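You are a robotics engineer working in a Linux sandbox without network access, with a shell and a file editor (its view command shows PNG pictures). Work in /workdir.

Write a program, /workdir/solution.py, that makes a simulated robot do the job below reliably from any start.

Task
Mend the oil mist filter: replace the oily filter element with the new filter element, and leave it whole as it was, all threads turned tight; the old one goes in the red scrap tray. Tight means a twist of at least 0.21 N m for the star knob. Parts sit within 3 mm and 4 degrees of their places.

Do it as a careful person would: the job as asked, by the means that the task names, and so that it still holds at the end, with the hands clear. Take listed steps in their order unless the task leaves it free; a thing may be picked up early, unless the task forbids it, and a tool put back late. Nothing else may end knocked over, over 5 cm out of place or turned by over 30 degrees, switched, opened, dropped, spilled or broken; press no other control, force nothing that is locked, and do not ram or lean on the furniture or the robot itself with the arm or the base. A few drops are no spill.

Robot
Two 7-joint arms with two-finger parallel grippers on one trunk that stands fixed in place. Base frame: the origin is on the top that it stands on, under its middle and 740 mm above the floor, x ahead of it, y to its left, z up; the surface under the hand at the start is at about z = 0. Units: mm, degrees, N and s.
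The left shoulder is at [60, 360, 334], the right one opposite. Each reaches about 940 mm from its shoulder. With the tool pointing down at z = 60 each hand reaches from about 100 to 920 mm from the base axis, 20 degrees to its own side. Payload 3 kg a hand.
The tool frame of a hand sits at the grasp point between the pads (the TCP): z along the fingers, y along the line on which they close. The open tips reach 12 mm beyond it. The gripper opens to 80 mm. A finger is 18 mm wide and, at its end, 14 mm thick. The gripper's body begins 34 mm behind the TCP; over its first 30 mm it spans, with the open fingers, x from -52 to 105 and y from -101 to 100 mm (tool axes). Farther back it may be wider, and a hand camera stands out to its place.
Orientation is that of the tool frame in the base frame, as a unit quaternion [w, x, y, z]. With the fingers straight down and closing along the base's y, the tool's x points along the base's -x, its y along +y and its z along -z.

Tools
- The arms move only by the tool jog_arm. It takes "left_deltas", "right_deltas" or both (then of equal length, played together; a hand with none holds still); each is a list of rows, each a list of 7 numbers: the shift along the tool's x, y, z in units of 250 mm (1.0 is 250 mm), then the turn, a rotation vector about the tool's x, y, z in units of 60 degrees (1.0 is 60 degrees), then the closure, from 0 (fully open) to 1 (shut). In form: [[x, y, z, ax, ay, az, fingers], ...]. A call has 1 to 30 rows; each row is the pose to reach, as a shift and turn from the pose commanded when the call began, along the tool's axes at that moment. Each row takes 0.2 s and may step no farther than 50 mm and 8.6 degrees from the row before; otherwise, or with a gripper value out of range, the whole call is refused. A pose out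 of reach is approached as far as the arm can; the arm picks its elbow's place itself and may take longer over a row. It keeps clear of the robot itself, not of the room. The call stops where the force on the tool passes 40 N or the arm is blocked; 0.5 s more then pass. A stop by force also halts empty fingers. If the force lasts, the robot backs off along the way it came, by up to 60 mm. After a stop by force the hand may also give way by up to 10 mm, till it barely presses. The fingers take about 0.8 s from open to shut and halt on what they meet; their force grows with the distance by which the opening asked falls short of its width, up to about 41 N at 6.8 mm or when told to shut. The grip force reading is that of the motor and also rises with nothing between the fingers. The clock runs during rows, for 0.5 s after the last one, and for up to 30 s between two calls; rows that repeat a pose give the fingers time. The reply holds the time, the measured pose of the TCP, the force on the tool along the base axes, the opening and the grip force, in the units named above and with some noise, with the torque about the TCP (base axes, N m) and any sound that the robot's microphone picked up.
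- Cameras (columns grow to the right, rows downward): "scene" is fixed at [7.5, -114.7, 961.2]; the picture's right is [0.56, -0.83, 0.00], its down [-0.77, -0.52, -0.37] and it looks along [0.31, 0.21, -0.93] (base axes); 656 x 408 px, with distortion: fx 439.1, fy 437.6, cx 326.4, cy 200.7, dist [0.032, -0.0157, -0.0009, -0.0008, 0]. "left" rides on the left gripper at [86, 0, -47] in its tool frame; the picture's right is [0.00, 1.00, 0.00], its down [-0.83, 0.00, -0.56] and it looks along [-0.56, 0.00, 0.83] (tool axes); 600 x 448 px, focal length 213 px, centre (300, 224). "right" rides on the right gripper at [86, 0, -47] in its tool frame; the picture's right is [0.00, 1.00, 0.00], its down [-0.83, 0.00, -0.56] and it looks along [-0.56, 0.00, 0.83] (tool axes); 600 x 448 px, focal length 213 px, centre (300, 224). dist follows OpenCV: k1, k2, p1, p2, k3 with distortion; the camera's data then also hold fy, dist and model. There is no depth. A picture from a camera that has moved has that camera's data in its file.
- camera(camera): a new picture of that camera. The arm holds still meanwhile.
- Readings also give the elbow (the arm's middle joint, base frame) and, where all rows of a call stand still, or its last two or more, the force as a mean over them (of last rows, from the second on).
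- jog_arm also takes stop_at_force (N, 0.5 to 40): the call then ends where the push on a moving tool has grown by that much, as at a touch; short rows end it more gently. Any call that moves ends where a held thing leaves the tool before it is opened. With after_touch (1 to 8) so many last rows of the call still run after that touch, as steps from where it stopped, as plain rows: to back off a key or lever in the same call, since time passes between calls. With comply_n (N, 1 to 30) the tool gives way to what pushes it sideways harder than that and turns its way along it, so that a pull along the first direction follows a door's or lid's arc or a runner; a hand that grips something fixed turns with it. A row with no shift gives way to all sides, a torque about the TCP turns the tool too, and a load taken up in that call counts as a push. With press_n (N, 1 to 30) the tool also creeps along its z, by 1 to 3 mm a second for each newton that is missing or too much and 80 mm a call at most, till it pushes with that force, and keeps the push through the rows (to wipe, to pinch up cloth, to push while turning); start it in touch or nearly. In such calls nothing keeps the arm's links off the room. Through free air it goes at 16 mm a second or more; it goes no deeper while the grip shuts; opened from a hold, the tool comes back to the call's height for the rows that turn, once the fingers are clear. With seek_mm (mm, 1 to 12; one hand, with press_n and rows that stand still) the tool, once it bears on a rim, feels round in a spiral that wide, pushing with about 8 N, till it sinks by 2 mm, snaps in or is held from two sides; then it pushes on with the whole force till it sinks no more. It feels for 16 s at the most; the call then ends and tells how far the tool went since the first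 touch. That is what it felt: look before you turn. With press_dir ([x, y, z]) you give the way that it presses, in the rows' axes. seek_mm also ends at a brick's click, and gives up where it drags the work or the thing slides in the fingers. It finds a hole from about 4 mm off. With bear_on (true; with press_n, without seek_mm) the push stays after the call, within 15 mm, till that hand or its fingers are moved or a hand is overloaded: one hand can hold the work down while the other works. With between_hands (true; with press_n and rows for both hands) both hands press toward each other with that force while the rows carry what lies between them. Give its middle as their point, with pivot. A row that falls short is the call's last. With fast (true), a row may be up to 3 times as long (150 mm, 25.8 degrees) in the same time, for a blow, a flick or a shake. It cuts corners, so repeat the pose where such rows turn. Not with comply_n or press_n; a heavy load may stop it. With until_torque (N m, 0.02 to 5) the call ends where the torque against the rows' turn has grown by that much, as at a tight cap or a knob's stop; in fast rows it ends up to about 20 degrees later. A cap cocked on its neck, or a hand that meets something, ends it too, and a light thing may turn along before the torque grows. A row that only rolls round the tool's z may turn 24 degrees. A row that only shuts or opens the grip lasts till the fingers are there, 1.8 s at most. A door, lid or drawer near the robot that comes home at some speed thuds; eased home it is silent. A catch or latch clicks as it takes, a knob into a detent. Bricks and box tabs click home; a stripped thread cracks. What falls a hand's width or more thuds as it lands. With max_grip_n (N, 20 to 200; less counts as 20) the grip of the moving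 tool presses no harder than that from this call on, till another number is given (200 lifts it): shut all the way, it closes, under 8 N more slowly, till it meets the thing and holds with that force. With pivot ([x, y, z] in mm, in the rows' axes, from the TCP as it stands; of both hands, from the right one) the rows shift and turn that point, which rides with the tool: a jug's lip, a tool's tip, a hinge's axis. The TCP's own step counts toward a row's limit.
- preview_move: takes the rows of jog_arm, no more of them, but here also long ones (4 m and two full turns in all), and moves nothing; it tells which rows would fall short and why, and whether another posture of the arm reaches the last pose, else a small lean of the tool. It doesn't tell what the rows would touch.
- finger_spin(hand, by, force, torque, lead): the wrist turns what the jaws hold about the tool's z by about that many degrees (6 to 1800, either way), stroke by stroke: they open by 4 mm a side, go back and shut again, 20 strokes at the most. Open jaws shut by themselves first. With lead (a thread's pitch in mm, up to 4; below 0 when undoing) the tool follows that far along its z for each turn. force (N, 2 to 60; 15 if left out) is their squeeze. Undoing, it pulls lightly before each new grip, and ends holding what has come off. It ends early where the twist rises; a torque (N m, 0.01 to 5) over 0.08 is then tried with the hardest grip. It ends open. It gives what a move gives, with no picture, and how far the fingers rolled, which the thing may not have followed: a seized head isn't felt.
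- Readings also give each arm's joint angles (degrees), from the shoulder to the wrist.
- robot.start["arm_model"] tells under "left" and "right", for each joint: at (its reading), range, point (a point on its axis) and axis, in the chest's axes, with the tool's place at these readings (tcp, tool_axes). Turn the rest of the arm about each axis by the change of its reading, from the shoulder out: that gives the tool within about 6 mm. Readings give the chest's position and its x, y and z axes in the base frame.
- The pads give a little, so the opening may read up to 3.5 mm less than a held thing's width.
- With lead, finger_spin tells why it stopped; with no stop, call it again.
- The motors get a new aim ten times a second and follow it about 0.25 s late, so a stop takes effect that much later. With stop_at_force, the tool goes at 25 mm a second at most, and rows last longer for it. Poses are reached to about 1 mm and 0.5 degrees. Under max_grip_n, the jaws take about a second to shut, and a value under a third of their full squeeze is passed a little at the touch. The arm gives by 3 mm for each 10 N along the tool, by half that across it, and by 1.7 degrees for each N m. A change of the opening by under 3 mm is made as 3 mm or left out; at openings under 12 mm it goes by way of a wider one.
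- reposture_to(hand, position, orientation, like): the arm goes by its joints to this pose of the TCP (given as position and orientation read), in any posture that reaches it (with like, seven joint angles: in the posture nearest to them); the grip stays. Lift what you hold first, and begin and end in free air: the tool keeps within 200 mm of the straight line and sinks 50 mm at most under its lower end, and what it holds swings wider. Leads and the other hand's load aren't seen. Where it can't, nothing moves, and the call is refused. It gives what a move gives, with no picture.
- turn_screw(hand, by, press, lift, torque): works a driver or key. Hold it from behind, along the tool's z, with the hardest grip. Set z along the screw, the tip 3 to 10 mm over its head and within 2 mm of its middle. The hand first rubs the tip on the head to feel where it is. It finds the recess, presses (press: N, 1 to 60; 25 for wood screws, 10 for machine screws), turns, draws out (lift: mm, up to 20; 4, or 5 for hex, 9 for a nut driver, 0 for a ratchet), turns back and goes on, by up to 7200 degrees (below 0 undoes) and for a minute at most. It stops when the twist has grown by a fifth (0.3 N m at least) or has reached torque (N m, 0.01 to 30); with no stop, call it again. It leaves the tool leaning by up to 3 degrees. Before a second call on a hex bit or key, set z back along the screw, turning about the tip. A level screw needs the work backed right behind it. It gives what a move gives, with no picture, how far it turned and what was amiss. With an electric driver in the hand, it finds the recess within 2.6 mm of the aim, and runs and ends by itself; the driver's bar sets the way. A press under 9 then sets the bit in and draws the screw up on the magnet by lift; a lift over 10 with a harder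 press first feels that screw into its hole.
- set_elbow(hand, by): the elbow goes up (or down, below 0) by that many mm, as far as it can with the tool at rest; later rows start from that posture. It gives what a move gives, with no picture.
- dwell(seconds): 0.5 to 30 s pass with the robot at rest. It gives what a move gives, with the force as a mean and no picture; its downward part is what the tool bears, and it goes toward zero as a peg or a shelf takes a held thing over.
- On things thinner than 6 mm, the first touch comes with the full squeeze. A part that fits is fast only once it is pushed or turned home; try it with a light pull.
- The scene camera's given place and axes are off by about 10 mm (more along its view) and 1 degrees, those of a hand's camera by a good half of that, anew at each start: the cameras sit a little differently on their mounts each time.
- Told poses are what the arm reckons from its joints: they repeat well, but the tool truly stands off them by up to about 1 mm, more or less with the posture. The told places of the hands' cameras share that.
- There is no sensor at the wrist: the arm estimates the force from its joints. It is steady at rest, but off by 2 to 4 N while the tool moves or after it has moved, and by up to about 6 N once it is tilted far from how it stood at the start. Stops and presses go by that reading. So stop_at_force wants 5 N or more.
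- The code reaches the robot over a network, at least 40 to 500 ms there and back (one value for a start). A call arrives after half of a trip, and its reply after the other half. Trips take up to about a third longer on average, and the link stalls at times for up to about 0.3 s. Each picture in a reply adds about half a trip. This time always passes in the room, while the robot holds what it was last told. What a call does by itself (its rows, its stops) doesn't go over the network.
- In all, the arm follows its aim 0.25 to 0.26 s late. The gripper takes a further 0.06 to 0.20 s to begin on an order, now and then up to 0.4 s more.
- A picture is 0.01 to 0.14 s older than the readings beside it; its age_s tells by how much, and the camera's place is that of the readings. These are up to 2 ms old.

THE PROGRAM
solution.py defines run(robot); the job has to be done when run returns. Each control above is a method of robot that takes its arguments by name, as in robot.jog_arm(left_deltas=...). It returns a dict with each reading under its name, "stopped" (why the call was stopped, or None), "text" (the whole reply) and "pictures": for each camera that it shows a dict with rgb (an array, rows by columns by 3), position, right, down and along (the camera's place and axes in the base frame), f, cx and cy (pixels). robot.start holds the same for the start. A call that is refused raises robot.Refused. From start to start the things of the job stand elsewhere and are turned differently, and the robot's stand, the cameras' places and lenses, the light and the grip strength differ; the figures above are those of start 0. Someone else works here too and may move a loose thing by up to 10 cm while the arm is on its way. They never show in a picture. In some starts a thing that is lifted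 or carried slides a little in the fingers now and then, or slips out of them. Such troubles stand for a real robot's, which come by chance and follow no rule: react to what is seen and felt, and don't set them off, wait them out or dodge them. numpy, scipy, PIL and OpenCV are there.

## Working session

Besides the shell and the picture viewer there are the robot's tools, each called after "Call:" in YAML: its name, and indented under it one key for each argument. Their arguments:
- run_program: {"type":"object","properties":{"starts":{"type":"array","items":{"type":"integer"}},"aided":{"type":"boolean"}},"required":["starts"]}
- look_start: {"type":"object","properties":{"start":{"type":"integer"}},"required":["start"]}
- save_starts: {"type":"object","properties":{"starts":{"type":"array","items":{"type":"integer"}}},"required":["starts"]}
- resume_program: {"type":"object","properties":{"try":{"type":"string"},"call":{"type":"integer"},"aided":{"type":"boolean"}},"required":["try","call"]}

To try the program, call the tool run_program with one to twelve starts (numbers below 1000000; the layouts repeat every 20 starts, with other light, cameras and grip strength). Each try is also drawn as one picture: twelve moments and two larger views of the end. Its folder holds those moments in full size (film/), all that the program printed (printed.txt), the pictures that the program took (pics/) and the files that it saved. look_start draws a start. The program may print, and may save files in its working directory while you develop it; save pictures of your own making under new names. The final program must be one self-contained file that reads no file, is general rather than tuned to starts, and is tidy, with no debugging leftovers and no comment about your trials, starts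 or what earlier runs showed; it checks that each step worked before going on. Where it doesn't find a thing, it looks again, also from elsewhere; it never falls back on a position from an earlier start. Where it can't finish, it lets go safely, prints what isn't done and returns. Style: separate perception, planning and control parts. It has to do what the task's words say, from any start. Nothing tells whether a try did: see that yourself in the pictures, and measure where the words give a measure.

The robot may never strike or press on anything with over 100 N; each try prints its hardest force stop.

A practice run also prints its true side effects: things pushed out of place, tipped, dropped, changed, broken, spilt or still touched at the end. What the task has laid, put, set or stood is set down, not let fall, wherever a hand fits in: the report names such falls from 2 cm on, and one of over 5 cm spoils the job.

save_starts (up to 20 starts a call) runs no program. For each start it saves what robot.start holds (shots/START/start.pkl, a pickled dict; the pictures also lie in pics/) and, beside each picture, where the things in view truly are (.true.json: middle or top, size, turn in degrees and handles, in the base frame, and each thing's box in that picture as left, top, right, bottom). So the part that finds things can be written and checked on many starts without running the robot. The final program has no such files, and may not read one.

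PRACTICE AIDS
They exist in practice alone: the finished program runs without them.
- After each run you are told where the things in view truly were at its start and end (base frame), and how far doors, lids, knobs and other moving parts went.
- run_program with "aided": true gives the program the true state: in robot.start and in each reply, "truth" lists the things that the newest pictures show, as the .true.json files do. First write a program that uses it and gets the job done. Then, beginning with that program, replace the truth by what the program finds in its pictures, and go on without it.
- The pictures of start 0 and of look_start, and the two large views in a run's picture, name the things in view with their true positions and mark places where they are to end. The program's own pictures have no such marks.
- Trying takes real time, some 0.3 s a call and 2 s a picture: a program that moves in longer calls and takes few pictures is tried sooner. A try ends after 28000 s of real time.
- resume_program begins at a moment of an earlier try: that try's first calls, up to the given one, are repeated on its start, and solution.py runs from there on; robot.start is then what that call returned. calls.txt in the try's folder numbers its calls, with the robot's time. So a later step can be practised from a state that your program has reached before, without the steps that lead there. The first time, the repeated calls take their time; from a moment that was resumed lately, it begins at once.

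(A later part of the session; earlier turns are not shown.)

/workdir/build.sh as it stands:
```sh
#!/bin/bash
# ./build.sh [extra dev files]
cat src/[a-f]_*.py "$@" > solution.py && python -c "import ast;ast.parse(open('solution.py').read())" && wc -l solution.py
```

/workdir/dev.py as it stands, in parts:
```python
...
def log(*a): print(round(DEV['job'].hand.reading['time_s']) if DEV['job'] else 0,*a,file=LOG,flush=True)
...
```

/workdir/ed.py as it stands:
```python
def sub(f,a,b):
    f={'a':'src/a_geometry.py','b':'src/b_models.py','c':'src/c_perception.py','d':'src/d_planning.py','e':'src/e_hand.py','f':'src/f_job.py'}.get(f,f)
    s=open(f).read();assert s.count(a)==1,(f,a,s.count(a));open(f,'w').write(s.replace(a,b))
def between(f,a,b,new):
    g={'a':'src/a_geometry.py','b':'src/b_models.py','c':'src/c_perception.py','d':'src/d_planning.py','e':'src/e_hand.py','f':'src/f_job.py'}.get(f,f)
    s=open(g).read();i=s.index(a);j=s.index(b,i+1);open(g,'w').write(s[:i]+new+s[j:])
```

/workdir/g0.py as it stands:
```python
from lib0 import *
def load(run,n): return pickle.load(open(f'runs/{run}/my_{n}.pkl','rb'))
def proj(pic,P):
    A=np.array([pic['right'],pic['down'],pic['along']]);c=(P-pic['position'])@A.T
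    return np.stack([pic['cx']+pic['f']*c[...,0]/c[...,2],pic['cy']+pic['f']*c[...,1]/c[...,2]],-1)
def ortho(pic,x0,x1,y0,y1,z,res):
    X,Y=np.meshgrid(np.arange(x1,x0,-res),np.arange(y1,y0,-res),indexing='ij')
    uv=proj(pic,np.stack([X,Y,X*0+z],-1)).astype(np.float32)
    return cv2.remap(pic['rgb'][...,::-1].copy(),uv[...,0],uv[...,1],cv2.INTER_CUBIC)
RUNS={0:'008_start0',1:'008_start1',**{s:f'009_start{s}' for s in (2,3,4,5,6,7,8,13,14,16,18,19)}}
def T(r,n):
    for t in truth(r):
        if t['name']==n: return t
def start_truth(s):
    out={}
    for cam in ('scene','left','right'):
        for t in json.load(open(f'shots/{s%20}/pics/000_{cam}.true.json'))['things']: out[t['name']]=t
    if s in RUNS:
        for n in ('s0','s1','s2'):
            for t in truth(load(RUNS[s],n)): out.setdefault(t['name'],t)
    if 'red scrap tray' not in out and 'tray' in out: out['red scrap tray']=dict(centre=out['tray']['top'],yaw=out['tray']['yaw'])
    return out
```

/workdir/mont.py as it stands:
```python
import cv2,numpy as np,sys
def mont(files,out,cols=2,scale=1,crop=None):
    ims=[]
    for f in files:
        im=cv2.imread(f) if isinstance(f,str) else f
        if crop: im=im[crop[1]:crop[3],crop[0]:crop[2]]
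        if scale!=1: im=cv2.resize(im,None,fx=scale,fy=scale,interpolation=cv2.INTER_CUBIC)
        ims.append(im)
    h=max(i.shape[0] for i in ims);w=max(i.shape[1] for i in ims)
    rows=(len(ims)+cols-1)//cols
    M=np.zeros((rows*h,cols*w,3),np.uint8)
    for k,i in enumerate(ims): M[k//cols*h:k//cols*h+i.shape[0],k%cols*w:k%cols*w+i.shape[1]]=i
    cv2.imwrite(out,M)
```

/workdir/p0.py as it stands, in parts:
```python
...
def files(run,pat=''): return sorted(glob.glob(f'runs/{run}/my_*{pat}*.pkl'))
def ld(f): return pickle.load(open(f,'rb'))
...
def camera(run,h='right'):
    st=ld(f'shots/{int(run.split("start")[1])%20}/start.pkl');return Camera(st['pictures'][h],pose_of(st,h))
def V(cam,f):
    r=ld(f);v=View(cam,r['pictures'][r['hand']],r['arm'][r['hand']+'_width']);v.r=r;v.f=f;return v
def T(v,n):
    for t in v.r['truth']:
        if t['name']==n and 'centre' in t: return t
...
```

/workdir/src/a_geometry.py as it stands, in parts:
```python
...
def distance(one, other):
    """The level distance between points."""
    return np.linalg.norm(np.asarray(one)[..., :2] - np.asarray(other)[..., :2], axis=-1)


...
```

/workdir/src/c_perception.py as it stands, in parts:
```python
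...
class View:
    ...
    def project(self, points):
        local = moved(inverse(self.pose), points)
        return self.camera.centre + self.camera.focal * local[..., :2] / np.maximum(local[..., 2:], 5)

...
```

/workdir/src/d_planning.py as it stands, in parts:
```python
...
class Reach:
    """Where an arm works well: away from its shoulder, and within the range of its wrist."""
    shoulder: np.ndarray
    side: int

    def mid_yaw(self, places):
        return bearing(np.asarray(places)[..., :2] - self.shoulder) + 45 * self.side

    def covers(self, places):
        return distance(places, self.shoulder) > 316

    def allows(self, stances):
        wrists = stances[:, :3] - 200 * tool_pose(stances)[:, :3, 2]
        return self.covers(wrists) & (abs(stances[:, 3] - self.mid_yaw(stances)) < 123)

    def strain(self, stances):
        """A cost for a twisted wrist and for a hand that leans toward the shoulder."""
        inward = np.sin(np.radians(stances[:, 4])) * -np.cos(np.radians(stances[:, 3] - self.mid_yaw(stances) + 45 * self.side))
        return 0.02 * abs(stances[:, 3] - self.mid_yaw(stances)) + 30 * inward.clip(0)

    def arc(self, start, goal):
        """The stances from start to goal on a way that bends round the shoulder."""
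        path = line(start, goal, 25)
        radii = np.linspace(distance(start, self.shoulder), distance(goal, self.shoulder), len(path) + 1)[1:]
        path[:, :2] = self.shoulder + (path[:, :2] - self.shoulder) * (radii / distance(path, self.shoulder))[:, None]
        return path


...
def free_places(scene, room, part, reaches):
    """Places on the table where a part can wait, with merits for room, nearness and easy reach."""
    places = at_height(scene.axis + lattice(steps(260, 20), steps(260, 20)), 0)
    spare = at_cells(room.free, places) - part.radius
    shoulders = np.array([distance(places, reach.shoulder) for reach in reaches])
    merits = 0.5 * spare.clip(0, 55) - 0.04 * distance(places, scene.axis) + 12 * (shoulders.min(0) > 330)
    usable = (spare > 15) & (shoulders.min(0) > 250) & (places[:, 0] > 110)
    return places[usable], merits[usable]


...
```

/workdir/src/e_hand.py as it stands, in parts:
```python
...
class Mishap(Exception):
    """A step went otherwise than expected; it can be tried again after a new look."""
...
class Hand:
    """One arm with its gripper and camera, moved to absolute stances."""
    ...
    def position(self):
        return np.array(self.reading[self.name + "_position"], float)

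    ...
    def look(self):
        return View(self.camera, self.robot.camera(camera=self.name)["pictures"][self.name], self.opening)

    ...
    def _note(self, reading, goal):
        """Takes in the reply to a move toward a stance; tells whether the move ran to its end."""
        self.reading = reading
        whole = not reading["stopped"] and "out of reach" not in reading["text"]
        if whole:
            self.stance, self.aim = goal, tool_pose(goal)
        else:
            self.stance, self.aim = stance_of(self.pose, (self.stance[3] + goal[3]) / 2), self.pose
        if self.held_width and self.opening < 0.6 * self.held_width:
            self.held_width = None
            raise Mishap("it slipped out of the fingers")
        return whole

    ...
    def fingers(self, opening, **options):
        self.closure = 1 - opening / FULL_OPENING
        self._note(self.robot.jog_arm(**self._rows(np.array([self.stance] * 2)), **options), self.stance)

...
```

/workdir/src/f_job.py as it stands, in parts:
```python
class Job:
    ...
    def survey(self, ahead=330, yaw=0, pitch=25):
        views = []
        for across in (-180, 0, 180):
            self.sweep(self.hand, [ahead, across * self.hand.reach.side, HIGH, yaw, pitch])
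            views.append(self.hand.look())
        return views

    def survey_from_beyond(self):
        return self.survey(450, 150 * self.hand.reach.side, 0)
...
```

```bash
cd /workdir && cat > lg.sh <<'E'
#!/bin/bash
# lg.sh run [from] [to]: compact log between times
grep -v "closed star\|calibrate\|^\[" runs/$1/log.txt | awk -v a=${2:-0} -v b=${3:-99999} '$1>=a && $1<=b' | sed 's/  */ /g; s/\[ /[/g; s/ \]/]/g; s/ tilt 0 / /; s/ tt 0//; s/ 0\.[01]s$//; s/pressure //; s/ element//' | cut -c1-230
E
chmod +x lg.sh; ./lg.sh 025_start13 260 900
```

```text
317 choose right [160.2 -40.3 19. 117.6 0.] 58
329 feel 7.0 True [160.5 -40.7 18.7] [0.9, 1.5, -1.4]
335 #20 track star knob sup 0.55 ev 16 [160.9 -40.6 13.] err [0.9 -0.6 0.]
340 #21 track_on_rod dome sup 0.76 ev 79 [260.3 99.7 71.6] err [0.3 -0.3 -0.4]
347 feel 100.0 False [260.3 99.6 100.] [0.9, 3.1, 0.0]
349 closed dome 58.0 [260.3 99.6 100.1] 20.2
352 choose right [380.2 259.7 66. 77.7 0.] 57
363 feel 54.0 True [380.9 259.9 66.3] [0.2, 1.2, -1.3]
368 #22 track dome sup 0.89 ev 84 [380.9 259.9 38.] err [0.9 -0.1 0.]
374 #23 track_on_rod disc sup 0.66 ev 51 [260.4 99.8 94.9] err [0.4 -0.2 -0.1]
381 feel 107.0 False [260.2 99.9 107.] [-0.4, 0.6, -0.8]
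386 closed disc 15.8 [260.2 99.8 106.9] 39.9
388 cannot [500.2 319.7 22. 72.1 0.]
388 cannot [480.2 359.7 22. 89.7 0.]
388 cannot [500.2 339.7 22. 72.8 0.]
388 cannot [520.2 319.7 22. 70.9 0.]
388 cannot [520.2 339.7 22. 116.7 0.]
388 cannot [520.2 339.7 22. 86.7 0.]
388 cannot [500.2 319.7 22. 177.1 0.]
388 choose right [480.2 319.7 22. 208.3 0.] 51
399 stop right None [475.1 314.7 273.7] goal [480.2 319.7 274. 208.3 0.] [-0.25, -0.05, -0.1] chest axes: [[1.0, 0.0, 0.0], [0.0, 1.0, 0.0], [0.0, 0.0, 1.0]]
401 cannot [500.2 319.7 22. 72.1 0.]
401 cannot [480.2 359.7 22. 89.7 0.]
401 cannot [500.2 339.7 22. 72.8 0.]
401 cannot [520.2 319.7 22. 70.9 0.]
401 cannot [520.2 339.7 22. 116.7 0.]
401 cannot [520.2 339.7 22. 86.7 0.]
401 cannot [500.2 319.7 22. 177.1 0.]
401 choose right [480.2 319.7 22. 208.3 0.] 51
412 feel 10.0 True [480.6 319.9 22.2] [0.2, 2.1, -1.7]
418 #24 track disc sup 0.75 ev 47 [480.5 320. 10.] err [-0.5 -0. 0.]
418 choose right [276.4 -125.5 59. 17.3 0.] 21
420 stop right None [479.7 318.6 244.8] goal [260.2 99.7 274. 118.9 0.] [-0.13, 0.03, -0.13] chest axes: [[1.0, 0.0, 0.0], [0.0, 1.0, 0.0], [0.0, 0.0, 1.0]]
424 stop right None [479.3 317.4 254.3] goal [260.2 99.7 274. 97.2 0.] [-0.16, -0.02, 0.01] chest axes: [[1.0, 0.0, 0.0], [0.0, 1.0, 0.0], [0.0, 0.0, 1.0]]
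427 cannot [479.3 317.4 210. -6.8 0.]
427 cannot [391.7 230.3 210. -4.3 0.]
429 stop right None [478.4 315.4 264.2] goal [260.2 99.7 274. 92. 0.] [-0.1, -0.03, -0.02] chest axes: [[1.0, 0.0, 0.0], [0.0, 1.0, 0.0], [0.0, 0.0, 1.0]]
472 #27 find_anyhow oily sup 0.37 ev 29 [488.1 325.1 32.3] tilt 28 err [228.1 225.1 -29.7] 19.0s
494 stop right None [477. 314.2 277.3] goal [260.2 99.7 300. 118.3 0.] [-0.1, -0.06, -0.05] chest axes: [[1.0, 0.0, 0.0], [0.0, 1.0, 0.0], [0.0, 0.0, 1.0]]
537 #30 find_anyhow oily sup 0.62 ev 26 [260.2 98.5 63.7] tilt 4 err [0.2 -1.5 1.7] 24.8s
585 #33 find_anyhow oily sup 0.80 ev 164 [260.7 99.5 61.6] err [0.7 -0.5 -0.4] 1.5s
585 choose right [276.4 -125.5 59. 17.3 0.] 21
594 #34 track_on_rod oily sup 0.70 ev 69 [259.9 100.7 60.5] err [-0.1 0.7 -1.5]
601 feel 89.0 False [260.4 99.8 88.9] [0.5, 2.2, -2.0]
605 closed oily 42.8 [260.4 99.7 89.] 38.6
608 choose right [276.4 -125.5 59. 17.3 0.] 21
614 #35 track scrap tray sup 0.91 ev 107 [273.5 -139.2 14.] err [1.5 -0.2 0.]
617 #36 track scrap tray sup 0.84 ev 127 [276.5 -138.9 14.] err [4.5 0.1 0.]
622 feel 47.0 True [276.5 -125. 58.8] [0.4, 2.5, -0.1]
628 #37 track oily sup 0.86 ev 81 [276.9 -125.7 32.] err [0.9 -0.7 0.]
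628 choose right [153.9 116.3 55. 120. 0.] 26 43 True
639 #38 track new sup 0.77 ev 66 [152.4 115.8 28.] err [0.4 -0.2 0.]
644 #39 track new sup 0.77 ev 98 [152.4 115.4 28.] err [0.4 -0.6 0.]
653 feel 55.0 False [153.3 116.1 54.8] [0.1, 2.1, -0.5]
656 closed new 42.8 [153.3 116.1 54.8] 38.3
662 #40 track_in_hand new sup 0.70 ev 100 [260.1 100. 174.2] err [0.1 -0. 0.2]
674 feel 84 True [260.3 100.6 88.6] [1.2, 1.9, -0.2]
678 #41 track_on_rod new sup 0.63 ev 59 [260. 101.1 61.] err [-0. 0.1 -1.]
678 choose right [480.5 320. 22. 195. 0.] 24 16.5 True
687 stop right None [474.9 314.4 275.2] goal [480.5 320. 274. 195. 0.] [-0.13, -0.24, -0.02] chest axes: [[1.0, 0.0, 0.0], [0.0, 1.0, 0.0], [0.0, 0.0, 1.0]]
729 #44 find_anyhow disc sup 0.79 ev 119 [481.3 320.1 11.4] tilt 1 err [0.3 0.1 1.4] 1.3s
729 choose right [481.2 320.1 22.1 196.6 0.] 24 16.5 True
735 #45 track disc sup 0.76 ev 47 [480.6 320.2 10.1] tilt 1 err [-0.4 0.2 0.1]
741 #46 track disc sup 0.82 ev 74 [480.6 319.7 10.1] tilt 1 err [-0.4 -0.3 0.1]
746 feel 22.1 False [479.6 319.7 21.3] [0.9, 3.4, -0.4]
751 closed disc 16.9 [479.8 319.5 21.] 40.4
755 stop right None [479.6 319.1 237.5] goal [260.2 99.7 274. 139.8 0.] [-0.13, -0.12, -0.05] chest axes: [[1.0, 0.0, 0.0], [0.0, 1.0, 0.0], [0.0, 0.0, 1.0]]
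757 cannot [500.2 319.7 22. 72.1 0.]
757 cannot [480.2 359.7 22. 89.7 0.]
757 cannot [500.2 339.7 22. 72.8 0.]
757 cannot [520.2 319.7 22. 70.9 0.]
757 cannot [520.2 339.7 22. 116.7 0.]
757 cannot [520.2 339.7 22. 86.7 0.]
757 cannot [500.2 319.7 22. 177.1 0.]
757 choose right [480.2 319.7 22. 208.3 0.] 51
768 feel 10.0 True [480.6 319.8 21.] [0.6, 2.3, -0.3]
774 #47 track disc sup 0.76 ev 47 [481.5 320. 10.] err [0.5 0. 0.]
774 choose right [481.5 320. 22. 195. 0.] 24 16.5 True
779 #48 track disc sup 0.77 ev 48 [481.3 320. 10.] err [0.3 -0. 0.]
785 #49 track disc sup 0.81 ev 73 [481.4 319.9 10.] err [0.4 -0.1 0.]
793 feel 22.0 False [481.7 319.4 22.4] [1.2, 1.8, -1.5]
798 closed disc 16.9 [481.7 319.3 21.9] 40.1
803 stop right None [480.7 318.6 242.6] goal [260.2 99.7 274. 139.3 0.] [-0.25, 0.15, -0.11] chest axes: [[1.0, 0.0, 0.0], [0.0, 1.0, 0.0], [0.0, 0.0, 1.0]]
804 cannot [500.2 319.7 22. 72.1 0.]
804 cannot [480.2 359.7 22. 89.7 0.]
804 cannot [500.2 339.7 22. 72.8 0.]
804 cannot [520.2 319.7 22. 70.9 0.]
804 cannot [520.2 339.7 22. 116.7 0.]
804 cannot [520.2 339.7 22. 86.7 0.]
804 cannot [500.2 319.7 22. 177.1 0.]
804 choose right [480.2 319.7 22. 208.3 0.] 51
816 feel 10.0 True [480.6 319.1 22.3] [1.1, 1.7, -1.0]
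822 #50 track disc sup 0.76 ev 48 [480.5 319.2 10.] err [0.5 -0.8 0.]
822 choose right [480.5 319.2 22. 195. 0.] 24 16.5 True
826 #51 track disc sup 0.74 ev 45 [480.5 319.4 10.] err [0.5 -0.6 0.]
832 #52 track disc sup 0.81 ev 74 [480.6 319.3 10.] err [0.6 -0.7 0.]
841 feel 22.0 False [479.5 319.7 22.3] [1.7, 2.8, -2.0]
846 closed disc 16.2 [479.8 319.1 21.3] 40.2
850 stop right None [478.1 317.7 249.8] goal [260.2 99.7 274. 139.3 0.] [-0.21, 0.05, -0.14] chest axes: [[1.0, 0.0, 0.0], [0.0, 1.0, 0.0], [0.0, 0.0, 1.0]]
852 cannot [500.2 319.7 22. 72.1 0.]
852 cannot [480.2 359.7 22. 89.7 0.]
852 cannot [500.2 339.7 22. 72.8 0.]
852 cannot [520.2 319.7 22. 70.9 0.]
852 cannot [520.2 339.7 22. 116.7 0.]
852 cannot [520.2 339.7 22. 86.7 0.]
852 cannot [500.2 319.7 22. 177.1 0.]
852 choose right [480.2 319.7 22. 208.3 0.] 51
863 feel 10.0 True [480. 320.2 21.3] [1.5, 2.1, -0.8]
869 #53 track disc sup 0.77 ev 48 [480.6 320.8 10.] err [-0.4 -0.2 0.]
869 choose right [480.6 320.8 22. 195. 0.] 24 16.5 True
874 #54 track disc sup 0.77 ev 48 [480.5 320.9 10.] err [-0.5 -0.1 0.]
880 #55 track disc sup 0.00 ev -37 [475.2 333.6 10.] err [-5.8 88.6 0.]
886 cannot [479.5 321.3 210. -6.6 0.]
886 cannot [391.8 232.7 210. -4.2 0.]
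886 cannot [347.9 188.4 210. -2.7 0.]
886 cannot [304.1 144. 210. -0.8 0.]
886 cannot [260.2 99.7 210. 1.5 0.]
886 cannot [479.5 321.3 210. 103.4 0.]
886 cannot [391.8 232.7 210. 105.8 0.]
886 cannot [347.9 188.4 210. 107.3 0.]
886 cannot [304.1 144. 210. 109.2 0.]
886 cannot [260.2 99.7 210. 111.5 0.]
892 #56 find_anyhow disc sup 0.78 ev 40 [481.1 244.2 10.1] tilt 1 err [0.1 -0.8 0.1] 0.8s
892 cannot [304.4 128.6 200. -1.6 0.]
892 cannot [260.2 99.7 200. 1.5 0.]
892 cannot [304.4 128.6 200. 108.4 0.]
892 cannot [260.2 99.7 200. 111.5 0.]
892 cannot [304.4 128.6 200. 218.4 0.]
892 cannot [260.2 99.7 200. 221.5 0.]
```

```bash
cd /workdir && ./lg.sh 025_start11 250 850
```

```text
276 choose right [369.7 190.4 19. 105.6 0.] 59
287 feel 7.0 True [369.7 191. 18.6] [0.0, -0.6, 1.3]
292 #23 track star knob sup 0.59 ev 19 [369.9 191.2 13.] err [-0.1 0.2 0.]
296 #24 track_on_rod dome sup 0.74 ev 79 [309.7 50.6 71.9] err [-0.3 0.6 -0.1]
302 feel 100.0 False [309.9 50.8 99.9] [2.0, -0.4, 2.2]
304 closed dome 57.0 [309.9 50.8 99.8] 20.1
305 stop right stopped in row 5 (right hand): the held thing left the tool; the commanded pose is now the [309.7 50.1 138.1] goal [309.7 50.4 206.5 103.7 0.] [-0.07, 0.08, 0.08] 
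322 #27 find_anyhow dome sup 0.82 ev 157 [309.5 49.9 71.8] tilt 1 err [-0.5 0.9 -0.2] 14.2s
341 #28 track_on_rod dome sup 0.75 ev 81 [309.5 49.5 71.8] err [-0.5 0.5 -0.2]
346 feel 100.0 False [309.5 50.8 100.] [-0.3, -0.4, 0.1]
348 closed dome 57.3 [309.5 50.8 99.9] 19.7
351 choose right [169.7 -9.6 66. 117.6 0.] 59
359 feel 54.0 True [169.9 -9.6 66.] [-0.2, -0.2, 1.3]
364 #29 track dome sup 0.88 ev 87 [171. -10.8 38.] err [-0. 0.2 0.]
367 #30 track_on_rod disc sup 0.63 ev 49 [309.6 50.9 94.4] err [-0.4 0.9 -0.6]
373 feel 107.0 False [310. 50.7 107.3] [-0.5, 0.9, 1.7]
377 closed disc 16.5 [309.9 50.6 107.2] 39.7
379 choose right [389.7 290.4 22. 18.1 0.] 54
390 feel 10.0 True [389.9 290.9 22.2] [0.9, -0.4, 0.0]
395 #31 track disc sup 0.74 ev 47 [389.6 290.5 10.] err [-0.4 0.5 0.]
395 choose right [353.1 -163.7 59. 78.8 0.] 26
401 #32 track_on_rod oily sup 0.71 ev 76 [309.5 51.2 60.6] err [-0.5 1.2 -1.4]
407 feel 89.0 False [309.8 50.6 88.7] [0.0, -0.4, 1.3]
410 closed oily 42.0 [309.8 50.6 88.6] 39.2
413 choose right [353.1 -163.7 59. 78.8 0.] 26
416 #33 track scrap tray sup 0.92 ev 103 [354. -162.9 14.] err [-0. 1.1 0.]
418 #34 track scrap tray sup 0.94 ev 151 [353.7 -163.4 14.] err [-0.3 0.6 0.]
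422 feel 47.0 True [353.3 -163.4 60.9] [1.3, 0.4, -0.8]
427 #35 track oily sup 0.87 ev 87 [353.3 -163.7 32.] err [0.3 0.3 0.]
427 choose right [178. 130.9 55. 120. 0.] 26 43 True
435 #36 track new sup 0.78 ev 70 [176.6 129.2 28.] err [-0.4 0.2 0.]
439 #37 track new sup 0.71 ev 94 [176.6 129.1 28.] err [-0.4 0.1 0.]
446 feel 55.0 False [177.4 129.8 54.8] [0.6, -0.6, 0.3]
449 closed new 42.9 [177.5 129.8 54.8] 38.9
475 #40 find_anyhow new sup 0.82 ev 198 [191.2 239.9 22.5] tilt 89 err [-0.8 -0.1 0.5] tt 90 2.8s
488 cannot [191.2 239.9 200. 122.7 0.]
496 cannot [214.9 202. 200. 229.6 0.]
503 #43 find_anyhow new sup 0.87 ev 214 [191. 240.5 22.8] tilt 89 err [-1. 0.5 0.8] tt 90 1.5s
503 choose right [489.5 -209.4 44.3 -40.7 65.] 51
503 choose right [187.5 224.9 22.2 77.2 -25.] -42 43.99797846689381 False
514 #44 track new sup 0.77 ev 91 [191.2 240.1 22.4] tilt 89 err [-0.8 0.1 0.4] tt 90
519 #45 track new sup 0.62 ev 83 [191.2 240.5 22.4] tilt 89 err [-0.8 0.5 0.4] tt 90
523 feel 22.2 False [187.8 224.5 22.3] [0.0, 0.2, 1.8]
526 closed new 42.0 [187.8 224.5 22.3] 39.4
528 cannot [489.5 -209.4 44.3 -40.7 65.]
528 cannot [509.5 -189.4 44.3 -54.3 65.]
528 cannot [529.5 -189.4 44.3 -55.1 65.]
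528 cannot [169.6 110.2 44.3 76.9 65.]
528 cannot [169.9 130.3 44.3 167.4 65.]
528 choose right [149.6 110.2 44.3 64.2 65.] 45
541 feel 32.3 True [149.8 110.6 43.8] [2.0, 0.4, -0.8]
569 #48 find_anyhow new sup 0.80 ev 168 [148.7 110.2 27.1] tilt 1 err [-1.3 0.2 -0.9] tt 180 1.5s
569 choose right [149.1 110. 55.3 128.3 0.] 26 43 True
580 #49 track new sup 0.75 ev 65 [148.8 110.1 28.3] tilt 1 err [-1.2 0.1 0.3] tt 180
585 #50 track new sup 0.73 ev 97 [148.9 110. 28.3] tilt 1 err [-1.1 0. 0.3] tt 180
589 feel 55.3 False [149.6 110.1 55.3] [-0.2, 0.9, 2.3]
592 closed new 42.3 [149.7 110.1 55.2] 38.5
598 #51 track_in_hand new sup 0.72 ev 114 [309.6 50.5 174.1] err [-0.4 0.5 0.1] tt 180
610 feel 84 True [309.3 50.4 89.2] [0.7, -0.6, 1.0]
614 #52 track_on_rod new sup 0.69 ev 71 [309.4 50.8 60.5] err [-0.6 0.8 -1.5] tt 180
614 choose right [389.6 290.5 22. 15. 0.] 24 16.5 True
622 #53 track disc sup 0.75 ev 47 [389.6 290.5 10.] err [-0.4 0.5 0.]
626 #54 track disc sup 0.00 ev -44 [378.3 302.2 10.] err [57.3 36.2 0.]
650 #57 find_anyhow disc sup 0.83 ev 136 [319.9 266.8 11.4] tilt 2 err [-1.1 0.8 1.4] 2.6s
680 #60 find_anyhow disc sup 0.78 ev 123 [320. 266.4 11.6] err [-1. 0.4 1.6] 1.2s
680 choose right [320. 266.3 22.1 113.5 0.] 26 16.5 True
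692 #61 track disc sup 0.74 ev 46 [320.1 266.9 10.1] err [-0.9 0.9 0.1]
696 #62 track disc sup 0.80 ev 78 [320.1 267. 10.1] err [-0.9 1. 0.1]
700 feel 22.1 False [320.1 266.5 22.6] [-0.4, -0.3, 0.3]
705 closed disc 15.9 [320.2 266.5 22.3] 40.0
710 #63 track_in_hand disc sup 0.77 ev 50 [309.4 51.6 156.3] tilt 1 err [-0.6 0.6 0.3]
719 feel 102 True [309.7 49.9 106.7] [-0.2, -0.5, 0.4]
723 #64 track_on_rod disc sup 0.66 ev 53 [309.4 50.3 94.1] err [-0.6 1.3 -0.9]
723 choose right [171. -10.8 66. 120. 0.] 26 57.5 True
728 #65 track dome sup 0.85 ev 83 [170.8 -11.1 38.] err [-0.2 -0.1 0.]
732 #66 track dome sup 0.87 ev 114 [170.8 -11.2 38.] err [-0.2 -0.2 0.]
739 feel 66.0 False [170.5 -10.7 65.7] [-0.5, -1.2, 1.8]
741 closed dome 57.6 [170.4 -10.7 65.7] 20.0
742 stop right stopped in row 4 (right hand): the held thing left the tool; the commanded pose is now the [170.9 -11.2 103.9] goal [170.4 -10.5 106. 120. 0.] [0.05, 0.08, 0.02] 
768 #69 find_anyhow dome sup 0.84 ev 185 [171.8 -10.8 37.7] err [-0.2 0.2 -0.3] 1.2s
768 choose right [171.8 -10.8 66.1 109.8 0.] 26 57.5 True
779 #70 track dome sup 0.85 ev 82 [172. -11.1 38.1] err [-0. -0.1 0.1]
783 #71 track dome sup 0.87 ev 115 [172.1 -11. 38.1] err [0.1 -0. 0.1]
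790 feel 66.1 False [172.1 -11.6 66.] [0.4, 0.4, 0.9]
792 closed dome 57.3 [171.5 -11.4 66.1] 20.1
797 #72 track_in_hand dome sup 0.73 ev 94 [309.7 50.5 183.8] err [-0.3 0.5 0.8] tt 1
807 feel 95 True [309.4 50.5 100.2] [-1.0, -1.2, 0.5]
810 #73 track_on_rod dome sup 0.80 ev 90 [309.2 50.4 71.6] err [-0.8 0.4 -0.4]
810 choose right [369.9 191.2 19. 105. 0.] 26 31.5 True
815 #74 track star knob sup 0.58 ev 18 [369.3 191.2 13.] err [-0.7 0.2 0.]
820 #75 track star knob sup 0.50 ev 19 [370.1 190.5 13.] err [0.1 -0.5 0.]
826 feel 19.0 False [369.7 190.7 19.2] [0.0, -1.3, -0.1]
837 #76 track_in_hand star knob sup 0.65 ev 33 [309. 50.5 159.8] err [-0. 0.5 0.8]
841 feel 123 True [310.1 50.1 134.6] [-0.1, -0.7, 1.7]
```

```bash
cd /workdir && cat > q3.py <<'E'
from p0 import *
ims=[]
for n in (37,50,45,43,51,52):
    r=ld(files('025_start11',f'{n:03d}')[0]);cam=camera('025_start11');cam.mount=r['mount'];cam.told=r['told'];v=V(cam,files('025_start11',f'{n:03d}')[0])
    c=np.clip(v.project(np.array(T(v,'new filter element')['centre'])).astype(int),70,[530,378])
    im=(255*(r['pictures']['right']['rgb'][...,::-1]/255.)**0.55).astype(np.uint8)
    ims.append(im[c[1]-70:c[1]+70,c[0]-70:c[0]+70])
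mont(ims,'v/a.png',3,3)
print(T(v,'new filter element'))
E
python q3.py
```

```text
{'name': 'new filter element', 'centre': [310.0, 50.0, 62.0], 'size': [44.0, 44.0, 56.0], 'yaw': 85.0, 'tilt': 180, 'foot_top_z': [34.0, 90.0]}
```

View /workdir/v/a.png

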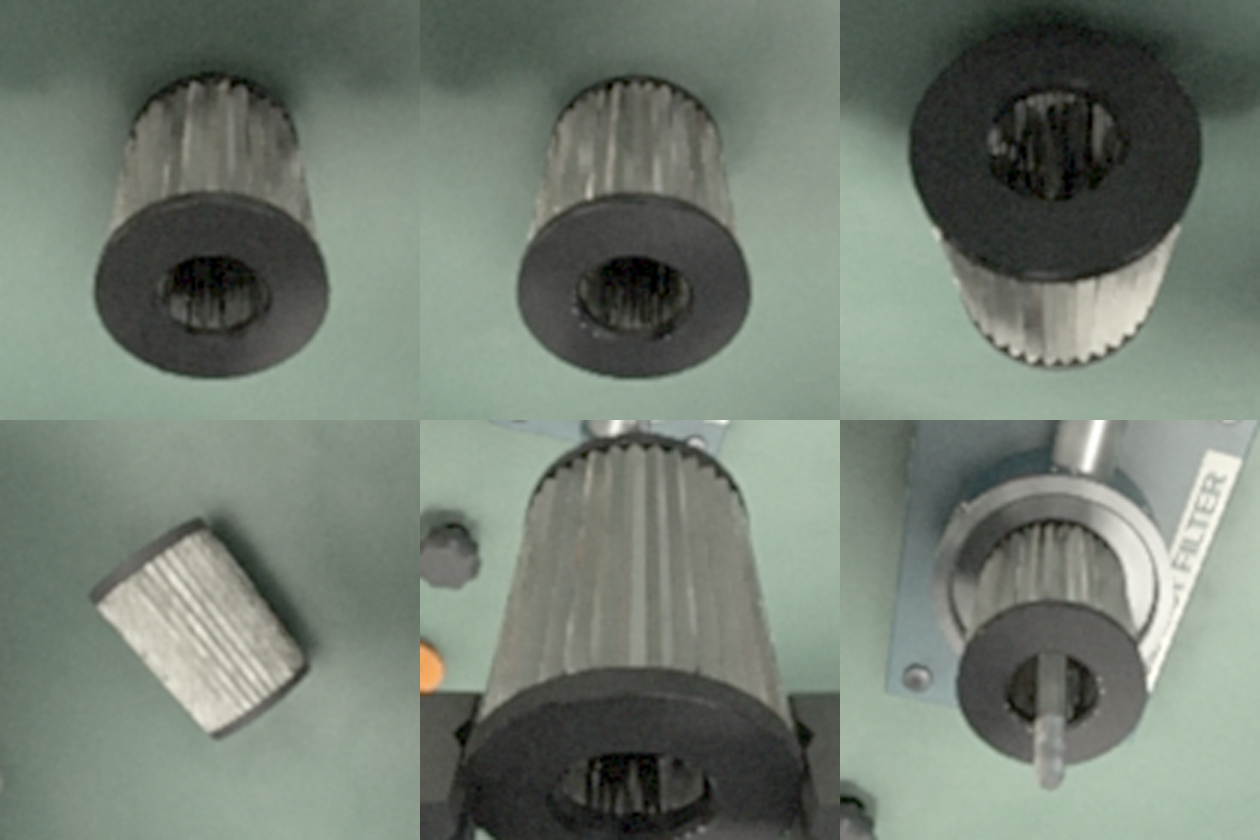

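```bash
cd /workdir && python - <<'E'
from ed import *
sub('d','''        return distance(places, self.shoulder) > 316''','''        return abs(distance(places, self.shoulder) - 520) < 204''')
sub('d','"""Where an arm works well: away from its shoulder, and within the range of its wrist."""','"""Where an arm works well: in a ring round its shoulder, and within the range of its wrist."""')
sub('d','- 0.04 * distance(places, scene.axis) + 12 * (shoulders.min(0) > 330)','- 0.06 * distance(places, scene.axis) + 12 * shared')
sub('d','''    merits = 0.5 * spare''','''    shared = (shoulders.min(0) > 330) & (shoulders.max(0) < 700)
    merits = 0.5 * spare''')
sub('e','''        if self.held_width and self.opening < 0.6 * self.held_width:''','''        if self.held_width and (self.opening < 0.6 * self.held_width or "left the tool" in reading["text"]):''')
sub('f','''                views.append(self.hand.look())
        return views

    def seek''','''                views.append(self.hand.look())
        return views or [self.hand.look()]

    def seek''')
E
cat > dev2.py <<'E'

# ---- DEV ONLY: deliberate drops
import random
_follow=Hand.follow;DROPS=dict(n=0,done=set(),rng=None)
def follow(self,path,**o):
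    job=DEV['job']
    if DROPS['rng'] is None: DROPS['rng']=random.Random(int(self.robot.start['pictures']['scene']['rgb'].astype(int).sum()))
    rng=DROPS['rng']
    if job and job.held and self.held_width and not o:
        caller=[f.name for f in traceback.extract_stack()[:-1]]
        kind='lift' if 'lift' in caller else 'go' if 'go' in caller and len(path)>4 else None
        key=(job.held.name,len(job.to_do),kind)
        if kind and key not in DROPS['done']:
            DROPS['done'].add(key)
            if rng.random()<(P_LIFT if kind=='lift' else P_GO):
                k=min(len(path),rng.choice([4,4,5])) if kind=='lift' else rng.randint(2,len(path))
                _follow(self,path[:k]);name=job.held.name
                self.held_width=None;self.fingers(80);log('DROP',name,kind,self.position);print('DROP',name,kind,self.position.round())
                raise Mishap('x')
    return _follow(self,path,**o)
Hand.follow=follow
P_LIFT,P_GO=0.45,0.12
E
./build.sh dev.py dev2.py
```

```text
1499 solution.py
```

Call:
run_program:
  starts: [13,1,3,5,6,7]
  aided: true

```text
start 13: the program ran to its end; ended at 1014 s after 538 calls; force stops 0; side effects: none; picture: runs/026_start13/film.png
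truly, at the start (base frame, mm): new filter element middle [152.0, 116.0, 28.0], turned 7.0 degrees; filter dome middle [260.0, 100.0, 72.0], turned -90.0 degrees; star knob middle [260.0, 100.0, 122.0], turned -90.0 degrees; oily filter element middle [260.0, 100.0, 62.0], turned -90.0 degrees; tray top [272.0, -139.0, 4.0], turned -85.0 degrees; filter leaflet middle [483.0, -38.0, 133.0], turned -93.0 degrees
truly, at the end (base frame, mm): new filter element middle [152.0, 116.0, 28.0], turned 7.0 degrees; filter dome middle [260.0, 100.0, 72.0], turned -90.0 degrees; star knob middle [399.0, 240.0, 13.0], turned -134.0 degrees; oily filter element middle [260.0, 100.0, 62.0], turned -90.0 degrees; tray top [272.0, -139.0, 4.0], turned -85.0 degrees; filter leaflet middle [483.0, -38.0, 133.0], turned -93.0 degrees; red scrap tray middle [272.0, -139.0, 14.0], turned -85.0 degrees
DROP star knob lift [260. 100. 160.]
The star knob: x.
The star knob: the hand was stopped on its way.
The star knob: the hand was stopped on its way.
The star knob: the hand was stopped on its way.
The star knob: it is not where it was expected.
Stopped: too many attempts with the star knob. Not done: take off the star knob; take off the dome; take off the pressure disc; put the oily element in the scrap tray; fit the new element; fit the pressure disc; fit the dome; screw the star knob tight.
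cpu 81

start 1: the program ran to its end; ended at 1476 s after 786 calls; force stops 1, the hardest at 40 N; side effects: none; picture: runs/026_start1/film.png
truly, at the start (base frame, mm): new filter element middle [197.0, 122.0, 28.0], turned 12.0 degrees; pressure disc middle [260.0, -100.0, 95.0], turned -90.0 degrees; filter dome middle [260.0, -100.0, 72.0], turned -90.0 degrees; star knob middle [260.0, -100.0, 122.0], turned -90.0 degrees; oily filter element middle [260.0, -100.0, 62.0], turned -90.0 degrees; filter leaflet middle [514.0, 33.0, 133.0], turned -103.0 degrees; red scrap tray middle [254.0, -282.0, 14.0], turned -95.0 degrees; yellow sensor middle [370.0, -632.0, 46.0], turned -90.0 degrees
truly, at the end (base frame, mm): new filter element middle [260.0, -100.0, 62.0], turned -8.0 degrees; pressure disc middle [261.0, -100.0, 95.0], turned 172.0 degrees; filter dome middle [260.0, -100.0, 72.0], turned -102.0 degrees; star knob middle [262.0, 43.0, 13.0], turned -115.0 degrees; oily filter element middle [256.0, -282.0, 32.0], turned -97.0 degrees; tray top [254.0, -282.0, 4.0], turned -95.0 degrees; filter leaflet middle [514.0, 33.0, 133.0], turned -103.0 degrees; red scrap tray middle [254.0, -282.0, 14.0], turned -95.0 degrees
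DROP star knob lift [ 260. -100.  160.]
The star knob: x.
DROP pressure disc lift [ 260. -100.  144.]
The pressure disc: x.
DROP oily element lift [ 261. -100.  137.]
The oily element: x.
DROP new element lift [197. 121.  95.]
The new element: x.
The pressure disc: it is not where it was expected.
DROP dome lift [139.  20. 106.]
The dome: x.
DROP star knob go [ 259. -100.  165.]
The star knob: x.
The star knob: it is not where it was expected.
Stopped: too many attempts with the star knob. Not done: screw the star knob tight.
cpu 92

start 3: the program ran to its end; ended at 956 s after 479 calls; force stops 0; side effects: none; picture: runs/026_start3/film.png
truly, at the start (base frame, mm): new filter element middle [307.0, 195.0, 28.0], turned -139.0 degrees; pressure disc middle [260.0, 0.0, 95.0], turned -90.0 degrees; filter dome middle [260.0, 0.0, 72.0], turned -90.0 degrees; star knob middle [260.0, 0.0, 122.0], turned -90.0 degrees; oily filter element middle [260.0, 0.0, 62.0], turned -90.0 degrees; filter leaflet middle [535.0, 60.0, 133.0], turned -99.0 degrees; red scrap tray middle [296.0, -231.0, 14.0], turned -109.0 degrees; yellow sensor middle [370.0, -532.0, 46.0], turned -90.0 degrees; adapter flange middle [285.0, -475.0, 15.0], turned -90.0 degrees; sensor stand middle [370.0, -560.0, 11.0], turned -90.0 degrees
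truly, at the end (base frame, mm): new filter element middle [317.0, 256.0, 28.0], turned -139.0 degrees; pressure disc middle [379.0, 260.0, 10.0], turned 166.0 degrees; filter dome middle [175.0, 91.0, 38.0], turned -70.0 degrees; star knob middle [140.0, 0.0, 13.0], turned 64.0 degrees; oily filter element middle [295.0, -229.0, 32.0], turned -156.0 degrees; tray top [296.0, -231.0, 4.0], turned -109.0 degrees; filter leaflet middle [535.0, 60.0, 133.0], turned -99.0 degrees; red scrap tray middle [296.0, -231.0, 14.0], turned -109.0 degrees
DROP dome lift [260.  -0. 139.]
The dome: x.
DROP dome go [175.  91. 204.]
The dome: x.
DROP oily element lift [258.   1. 128.]
The oily element: x.
DROP new element lift [307. 195.  95.]
The new element: x.
The new element: it is not where it was expected.
The new element: the hand was stopped on its way.
The new element: the hand was stopped on its way.
The new element: the hand was stopped on its way.
The new element: the hand was stopped on its way.
The new element: the hand was stopped on its way.
The new element: the hand was stopped on its way.
The new element: the hand was stopped on its way.
The new element: the hand was stopped on its way.
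Stopped: too many attempts with the new element. Not done: fit the new element; fit the pressure disc; fit the dome; screw the star knob tight.
cpu 68

start 5: the program ran to its end; ended at 864 s after 370 calls; force stops 0; side effects: none; picture: runs/026_start5/film.png
truly, at the start (base frame, mm): new filter element middle [171.0, -122.0, 28.0], turned -160.0 degrees; pressure disc middle [310.0, -100.0, 95.0], turned -90.0 degrees; filter dome middle [310.0, -100.0, 72.0], turned -90.0 degrees; star knob middle [310.0, -100.0, 122.0], turned -90.0 degrees; oily filter element middle [310.0, -100.0, 62.0], turned -90.0 degrees; tray top [252.0, -298.0, 4.0], turned -80.0 degrees; filter leaflet middle [615.0, -125.0, 133.0], turned -93.0 degrees; yellow sensor middle [420.0, -632.0, 46.0], turned -90.0 degrees; adapter flange middle [335.0, -575.0, 15.0], turned -90.0 degrees; vent stopper middle [420.0, -692.0, 24.0], turned -90.0 degrees; sensor stand middle [420.0, -660.0, 11.0], turned -90.0 degrees; centring ring middle [245.0, -580.0, 5.0], turned -90.0 degrees
truly, at the end (base frame, mm): new filter element middle [171.0, -122.0, 28.0], turned -160.0 degrees; pressure disc middle [310.0, -100.0, 95.0], turned -90.0 degrees; filter dome middle [313.0, -100.0, 85.0], turned -90.0 degrees; star knob middle [310.0, 40.0, 13.0], turned 71.0 degrees; oily filter element middle [310.0, -100.0, 62.0], turned -90.0 degrees; tray top [252.0, -298.0, 4.0], turned -80.0 degrees; filter leaflet middle [615.0, -125.0, 133.0], turned -93.0 degrees; red scrap tray middle [252.0, -298.0, 14.0], turned -80.0 degrees
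DROP dome lift [ 310. -100.  139.]
The dome: x.
The dome: it is not where it was expected.
The dome: it is not on the rod.
The dome: it is not where it was expected.
The dome: it is not on the rod.
The dome: it is not where it was expected.
The dome: it is not on the rod.
The dome: it is not where it was expected.
The dome: it is not on the rod.
The dome: it is not where it was expected.
Stopped: too many attempts with the dome. Not done: take off the dome; take off the pressure disc; put the oily element in the scrap tray; fit the new element; fit the pressure disc; fit the dome; screw the star knob tight.
cpu 230

start 6: the program ran to its end; ended at 860 s after 435 calls; force stops 0; side effects: none; picture: runs/026_start6/film.png
truly, at the start (base frame, mm): new filter element middle [164.0, 195.0, 28.0], turned -46.0 degrees; pressure disc middle [260.0, 100.0, 95.0], turned -90.0 degrees; filter dome middle [260.0, 100.0, 72.0], turned -90.0 degrees; star knob middle [260.0, 100.0, 122.0], turned -90.0 degrees; oily filter element middle [260.0, 100.0, 62.0], turned -90.0 degrees; tray top [149.0, -49.0, 4.0], turned -62.0 degrees; filter leaflet middle [524.0, 59.0, 133.0], turned -96.0 degrees
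truly, at the end (base frame, mm): new filter element middle [260.0, 100.0, 62.0], turned -32.0 degrees; pressure disc middle [260.0, 101.0, 95.0], turned -97.0 degrees; filter dome middle [261.0, 100.0, 72.0], turned -87.0 degrees; star knob middle [260.0, 100.0, 122.0], turned 4.0 degrees; oily filter element middle [150.0, -50.0, 32.0], turned -67.0 degrees; tray top [149.0, -49.0, 4.0], turned -62.0 degrees; filter leaflet middle [524.0, 59.0, 133.0], turned -96.0 degrees; red scrap tray middle [149.0, -49.0, 14.0], turned -62.0 degrees
DROP new element lift [164. 196.  95.]
The new element: x.
DROP pressure disc lift [ 341. -159.   62.]
The pressure disc: x.
tighten -0.16 True
cpu 19

start 7: the program ran to its end; ended at 1008 s after 530 calls; force stops 0; side effects: none; picture: runs/026_start7/film.png
truly, at the start (base frame, mm): new filter element middle [421.0, 133.0, 28.0], turned -171.0 degrees; pressure disc middle [310.0, 50.0, 95.0], turned -90.0 degrees; filter dome middle [310.0, 50.0, 72.0], turned -90.0 degrees; star knob middle [310.0, 50.0, 122.0], turned -90.0 degrees; oily filter element middle [310.0, 50.0, 62.0], turned -90.0 degrees; tray top [306.0, -141.0, 4.0], turned -106.0 degrees; filter leaflet middle [610.0, 64.0, 133.0], turned -94.0 degrees; red scrap tray middle [306.0, -141.0, 14.0], turned -106.0 degrees
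truly, at the end (base frame, mm): new filter element middle [310.0, 50.0, 62.0], turned -64.0 degrees; pressure disc middle [310.0, 50.0, 95.0], turned -85.0 degrees; filter dome middle [310.0, 50.0, 72.0], turned -91.0 degrees; star knob middle [310.0, 50.0, 122.0], turned 108.0 degrees; oily filter element middle [307.0, -137.0, 26.0], turned 14.0 degrees; tray top [306.0, -141.0, 4.0], turned -106.0 degrees; red scrap tray middle [306.0, -141.0, 14.0], turned -106.0 degrees; filter leaflet middle [610.0, 64.0, 133.0], turned -94.0 degrees
DROP oily element go [315. -67. 193.]
The oily element: x.
DROP new element lift [420. 133.  94.]
The new element: x.
DROP pressure disc lift [170.  90.  62.]
The pressure disc: x.
DROP dome lift [372. 230. 106.]
The dome: x.
tighten 0.04 True
cpu 28
```

```bash
cd /workdir && echo == 13; ./lg.sh 026_start13 300 1100 | grep -v "cannot" | sed 's/chest axes.*//' | cut -c1-150 | head -48; echo == 1; ./lg.sh 026_start1 1020 1500 | grep -v cannot | sed 's/chest axes.*//' | cut -c1-150| head -30
```

```text
== 13
333 DROP star knob lift [259.8 99.8 160.1]
356 #25 find_anyhow star knob sup 0.58 ev 53 [261.2 99.8 127.5] tilt 10 err [1.2 -0.2 -0.5] 8.4s
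356 choose right [160.3 -1.6 26.9 89.4 -10.] 46
356 choose right [260.2 99.7 141.4 188.2 0.] -24 31.398249487516416 False
370 #26 track star knob sup 0.41 ev 13 [259.2 99.8 127.5] tilt 10 err [-0.8 -0.2 -0.5]
375 #27 track star knob sup 0.44 ev 15 [260.9 99.3 127.5] tilt 10 err [0.9 -0.7 -0.5]
380 feel 141.4 False [258.2 99.3 142.] [0.9, 1.0, -1.0]
386 choose right [160.3 -1.6 26.9 89.4 -10.] 46
397 feel 14.9 True [160. -1. 28.] [0.2, 2.0, -1.8]
427 #30 find_anyhow star knob sup 0.70 ev 51 [158.7 3.8 14.9] tilt 28 err [-1.3 0.8 1.9] 0.7s
427 choose right [380.7 260.4 19.8 152.7 26.] 53
427 choose right [161. 2.2 20.2 131.3 0.] -36 32.465358993204624 False
438 #31 track star knob sup 0.56 ev 16 [158.7 3.4 14.9] tilt 28 err [-1.3 0.4 1.9]
444 #32 track star knob sup 0.55 ev 23 [161.6 -0. 14.9] tilt 28 err [1.6 -3. 1.9]
452 feel 20.2 False [161. 1.2 19.9] [1.3, 2.4, -1.5]
458 choose right [380.7 260.4 19.8 152.7 26.] 53
470 feel 7.8 True [380.1 260.3 22.2] [0.0, 1.4, -0.6]
508 #35 find_anyhow star knob sup 0.60 ev 47 [367. 268.3 18.5] tilt 115 err [1. -0.7 2.5] tt 90 13.7s
508 choose right [381.9 259.4 18.6 -12.3 -33.] 44
508 choose right [362.7 271.6 20.2 142. 25.] -57 31.399841407039574 False
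531 #36 track star knob sup 0.43 ev 11 [368.3 267.1 18.8] tilt 115 err [2.3 -1.9 2.8] tt 90
537 #37 track star knob sup 0.40 ev 13 [368.4 267.6 18.8] tilt 115 err [2.4 -1.4 2.8] tt 90
542 feel 20.2 False [364.2 270.3 19.9] [0.4, 2.8, -2.1]
547 choose right [381.9 259.4 18.6 -12.3 -33.] 44
564 feel 6.6 True [381.7 259.9 20.] [0.1, 0.9, -0.1]
595 #40 find_anyhow star knob sup 0.62 ev 48 [400.4 254.8 15.8] tilt 88 err [0.4 -0.2 -0.2] tt 90 10.5s
595 choose right [403.7 237.9 24.5 150.4 59.] 29
595 choose right [406.3 253.7 23.9 170.2 45.] -82 31.399938996542623 False
616 #41 track star knob sup 0.42 ev 10 [400. 254.2 15.7] tilt 88 err [-0. -0.8 -0.3] tt 90
622 #42 track star knob sup 0.53 ev 22 [399.8 254.5 15.7] tilt 88 err [-0.2 -0.5 -0.3] tt 90
630 feel 23.9 False [406.1 253.4 23.7] [0.7, 0.6, -2.6]
636 choose right [403.7 237.9 24.5 150.4 59.] 29
645 feel 12.5 True [403.7 237.8 24.6] [0.3, -0.4, 0.8]
651 stop right None [404. 237.3 196.1] goal [400.3 239.7 165. 150.4 0.] [-0.52, -0.22, -0.05] 
654 #43 find_anyhow star knob sup 0.64 ev 16 [282.3 102.4 124.2] tilt 41 err [-121.7 -135.6 108.2] tt 90 2.0s
683 #46 find_anyhow star knob sup 0.54 ev 24 [405.1 238.7 15.6] tilt 88 err [1.1 0.7 -0.4] tt 90 10.8s
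683 choose right [404. 237.7 20.6 150.4 55.] 29
683 choose right [410.4 235.7 19.9 150.8 35.] -84 31.39996262422035 False
701 #47 track star knob sup 0.37 ev 7 [405.1 237.8 15.7] tilt 88 err [1.1 -0.2 -0.3] tt 90
707 #48 track star knob sup 0.45 ev 16 [404. 237.5 15.7] tilt 88 err [-0. -0.5 -0.3] tt 90
716 feel 19.9 False [410.5 235. 18.9] [1.5, 0.5, -1.5]
721 choose right [404. 237.7 20.6 150.4 55.] 29
731 feel 8.6 True [403.7 238.8 20.6] [-0.3, 0.9, -0.3]
736 stop right None [404.5 237.9 194.2] goal [400.1 240.9 165. 150.4 0.] [-0.29, -0.06, -0.11] 
739 #49 find_anyhow star knob sup 0.67 ev 23 [279.6 98.1 125.1] tilt 74 err [-114.4 -145.9 111.1] tt 56 1.3s
768 #52 find_anyhow star knob sup 0.54 ev 25 [397.1 243.5 16.4] tilt 165 err [3.1 -0.5 2.4] tt 56 7.7s
768 choose right [378.1 261.1 18.1 -12.3 -25.] 43
768 choose right [397.9 242.1 18.3 149.6 50.] -111 32.50608855358985 False
== 1
1045 #85 find_anyhow star knob sup 0.68 ev 49 [264.5 28.1 14.9] tilt 28 err [1.5 1.1 1.9] 0.7s
1045 choose right [258.9 39.7 19.8 108.5 36.] 57
1045 choose right [262. 26.7 20.2 44. 10.] -21 32.45953905374993 False
1057 #86 track star knob sup 0.57 ev 16 [266.2 28.3 15.] tilt 28 err [3.2 1.3 2.]
1062 #87 track star knob sup 0.48 ev 17 [263.4 25.7 15.] tilt 28 err [0.4 -1.3 2.]
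1069 feel 20.2 False [263.7 27.2 20.2] [-0.6, 0.1, -0.4]
1073 choose right [258.9 39.7 19.8 108.5 36.] 57
1085 feel 7.8 True [258.5 40.3 20.8] [-0.1, -0.1, -0.5]
1113 #90 find_anyhow star knob sup 0.65 ev 53 [251.9 51.5 16.] tilt 96 err [-0.1 -0.5 0.] tt 90 0.8s
1113 choose right [260.2 40.8 21.7 228.5 -34.] 55
1113 choose right [249.6 56.9 20.1 113.2 35.] -40 31.399928198499797 False
1123 #91 track star knob sup 0.53 ev 16 [251.3 53.3 16.8] tilt 96 err [-0.7 1.3 0.8] tt 90
1128 #92 track star knob sup 0.44 ev 16 [251.7 52.6 16.8] tilt 96 err [-0.3 0.6 0.8] tt 90
1134 feel 20.1 False [249.2 58.9 20.1] [-0.4, -0.1, 0.0]
1138 choose right [260.2 40.8 21.7 228.5 -34.] 55
1152 feel 9.7 True [259.8 41. 22.7] [1.0, 1.8, 1.2]
1183 #95 find_anyhow star knob sup 0.71 ev 52 [260.4 44. 14.9] tilt 27 err [-2.6 0. 1.9] 0.7s
1183 choose right [259.6 40.1 19. 108.5 27.] 57
1183 choose right [263.1 44.2 20.3 182.7 0.] -34 31.3947996450689 False
1190 #96 track star knob sup 0.55 ev 16 [260.4 44.1 14.9] tilt 27 err [-2.6 0.1 1.9]
1195 #97 track star knob sup 0.51 ev 19 [261.5 44.2 14.9] tilt 27 err [-1.5 0.2 1.9]
1200 feel 20.3 False [262.7 44.1 20.4] [0.5, -0.9, -1.4]
1204 choose right [259.6 40.1 19. 108.5 27.] 57
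1216 feel 7.0 True [258.7 40.2 21.6] [0.7, -0.5, 0.3]
1244 #100 find_anyhow star knob sup 0.67 ev 55 [258.9 54.8 15.9] tilt 92 err [-0.1 -0.2 -0.1] tt 90 0.8s
1244 choose right [262. 42.8 19.6 228.5 -33.] 55
1244 choose right [258.2 60.8 19.8 96.7 55.] -29 31.399915061758758 False
1255 #101 track star knob sup 0.60 ev 20 [259.6 56.1 16.] tilt 92 err [0.6 1.1 -0.] tt 90
1259 #102 track star knob sup 0.68 ev 36 [259.3 55.9 16.] tilt 92 err [0.3 0.9 -0.] tt 90
1266 feel 19.8 False [258.9 62.1 20.] [-0.8, 0.8, 1.9]
```

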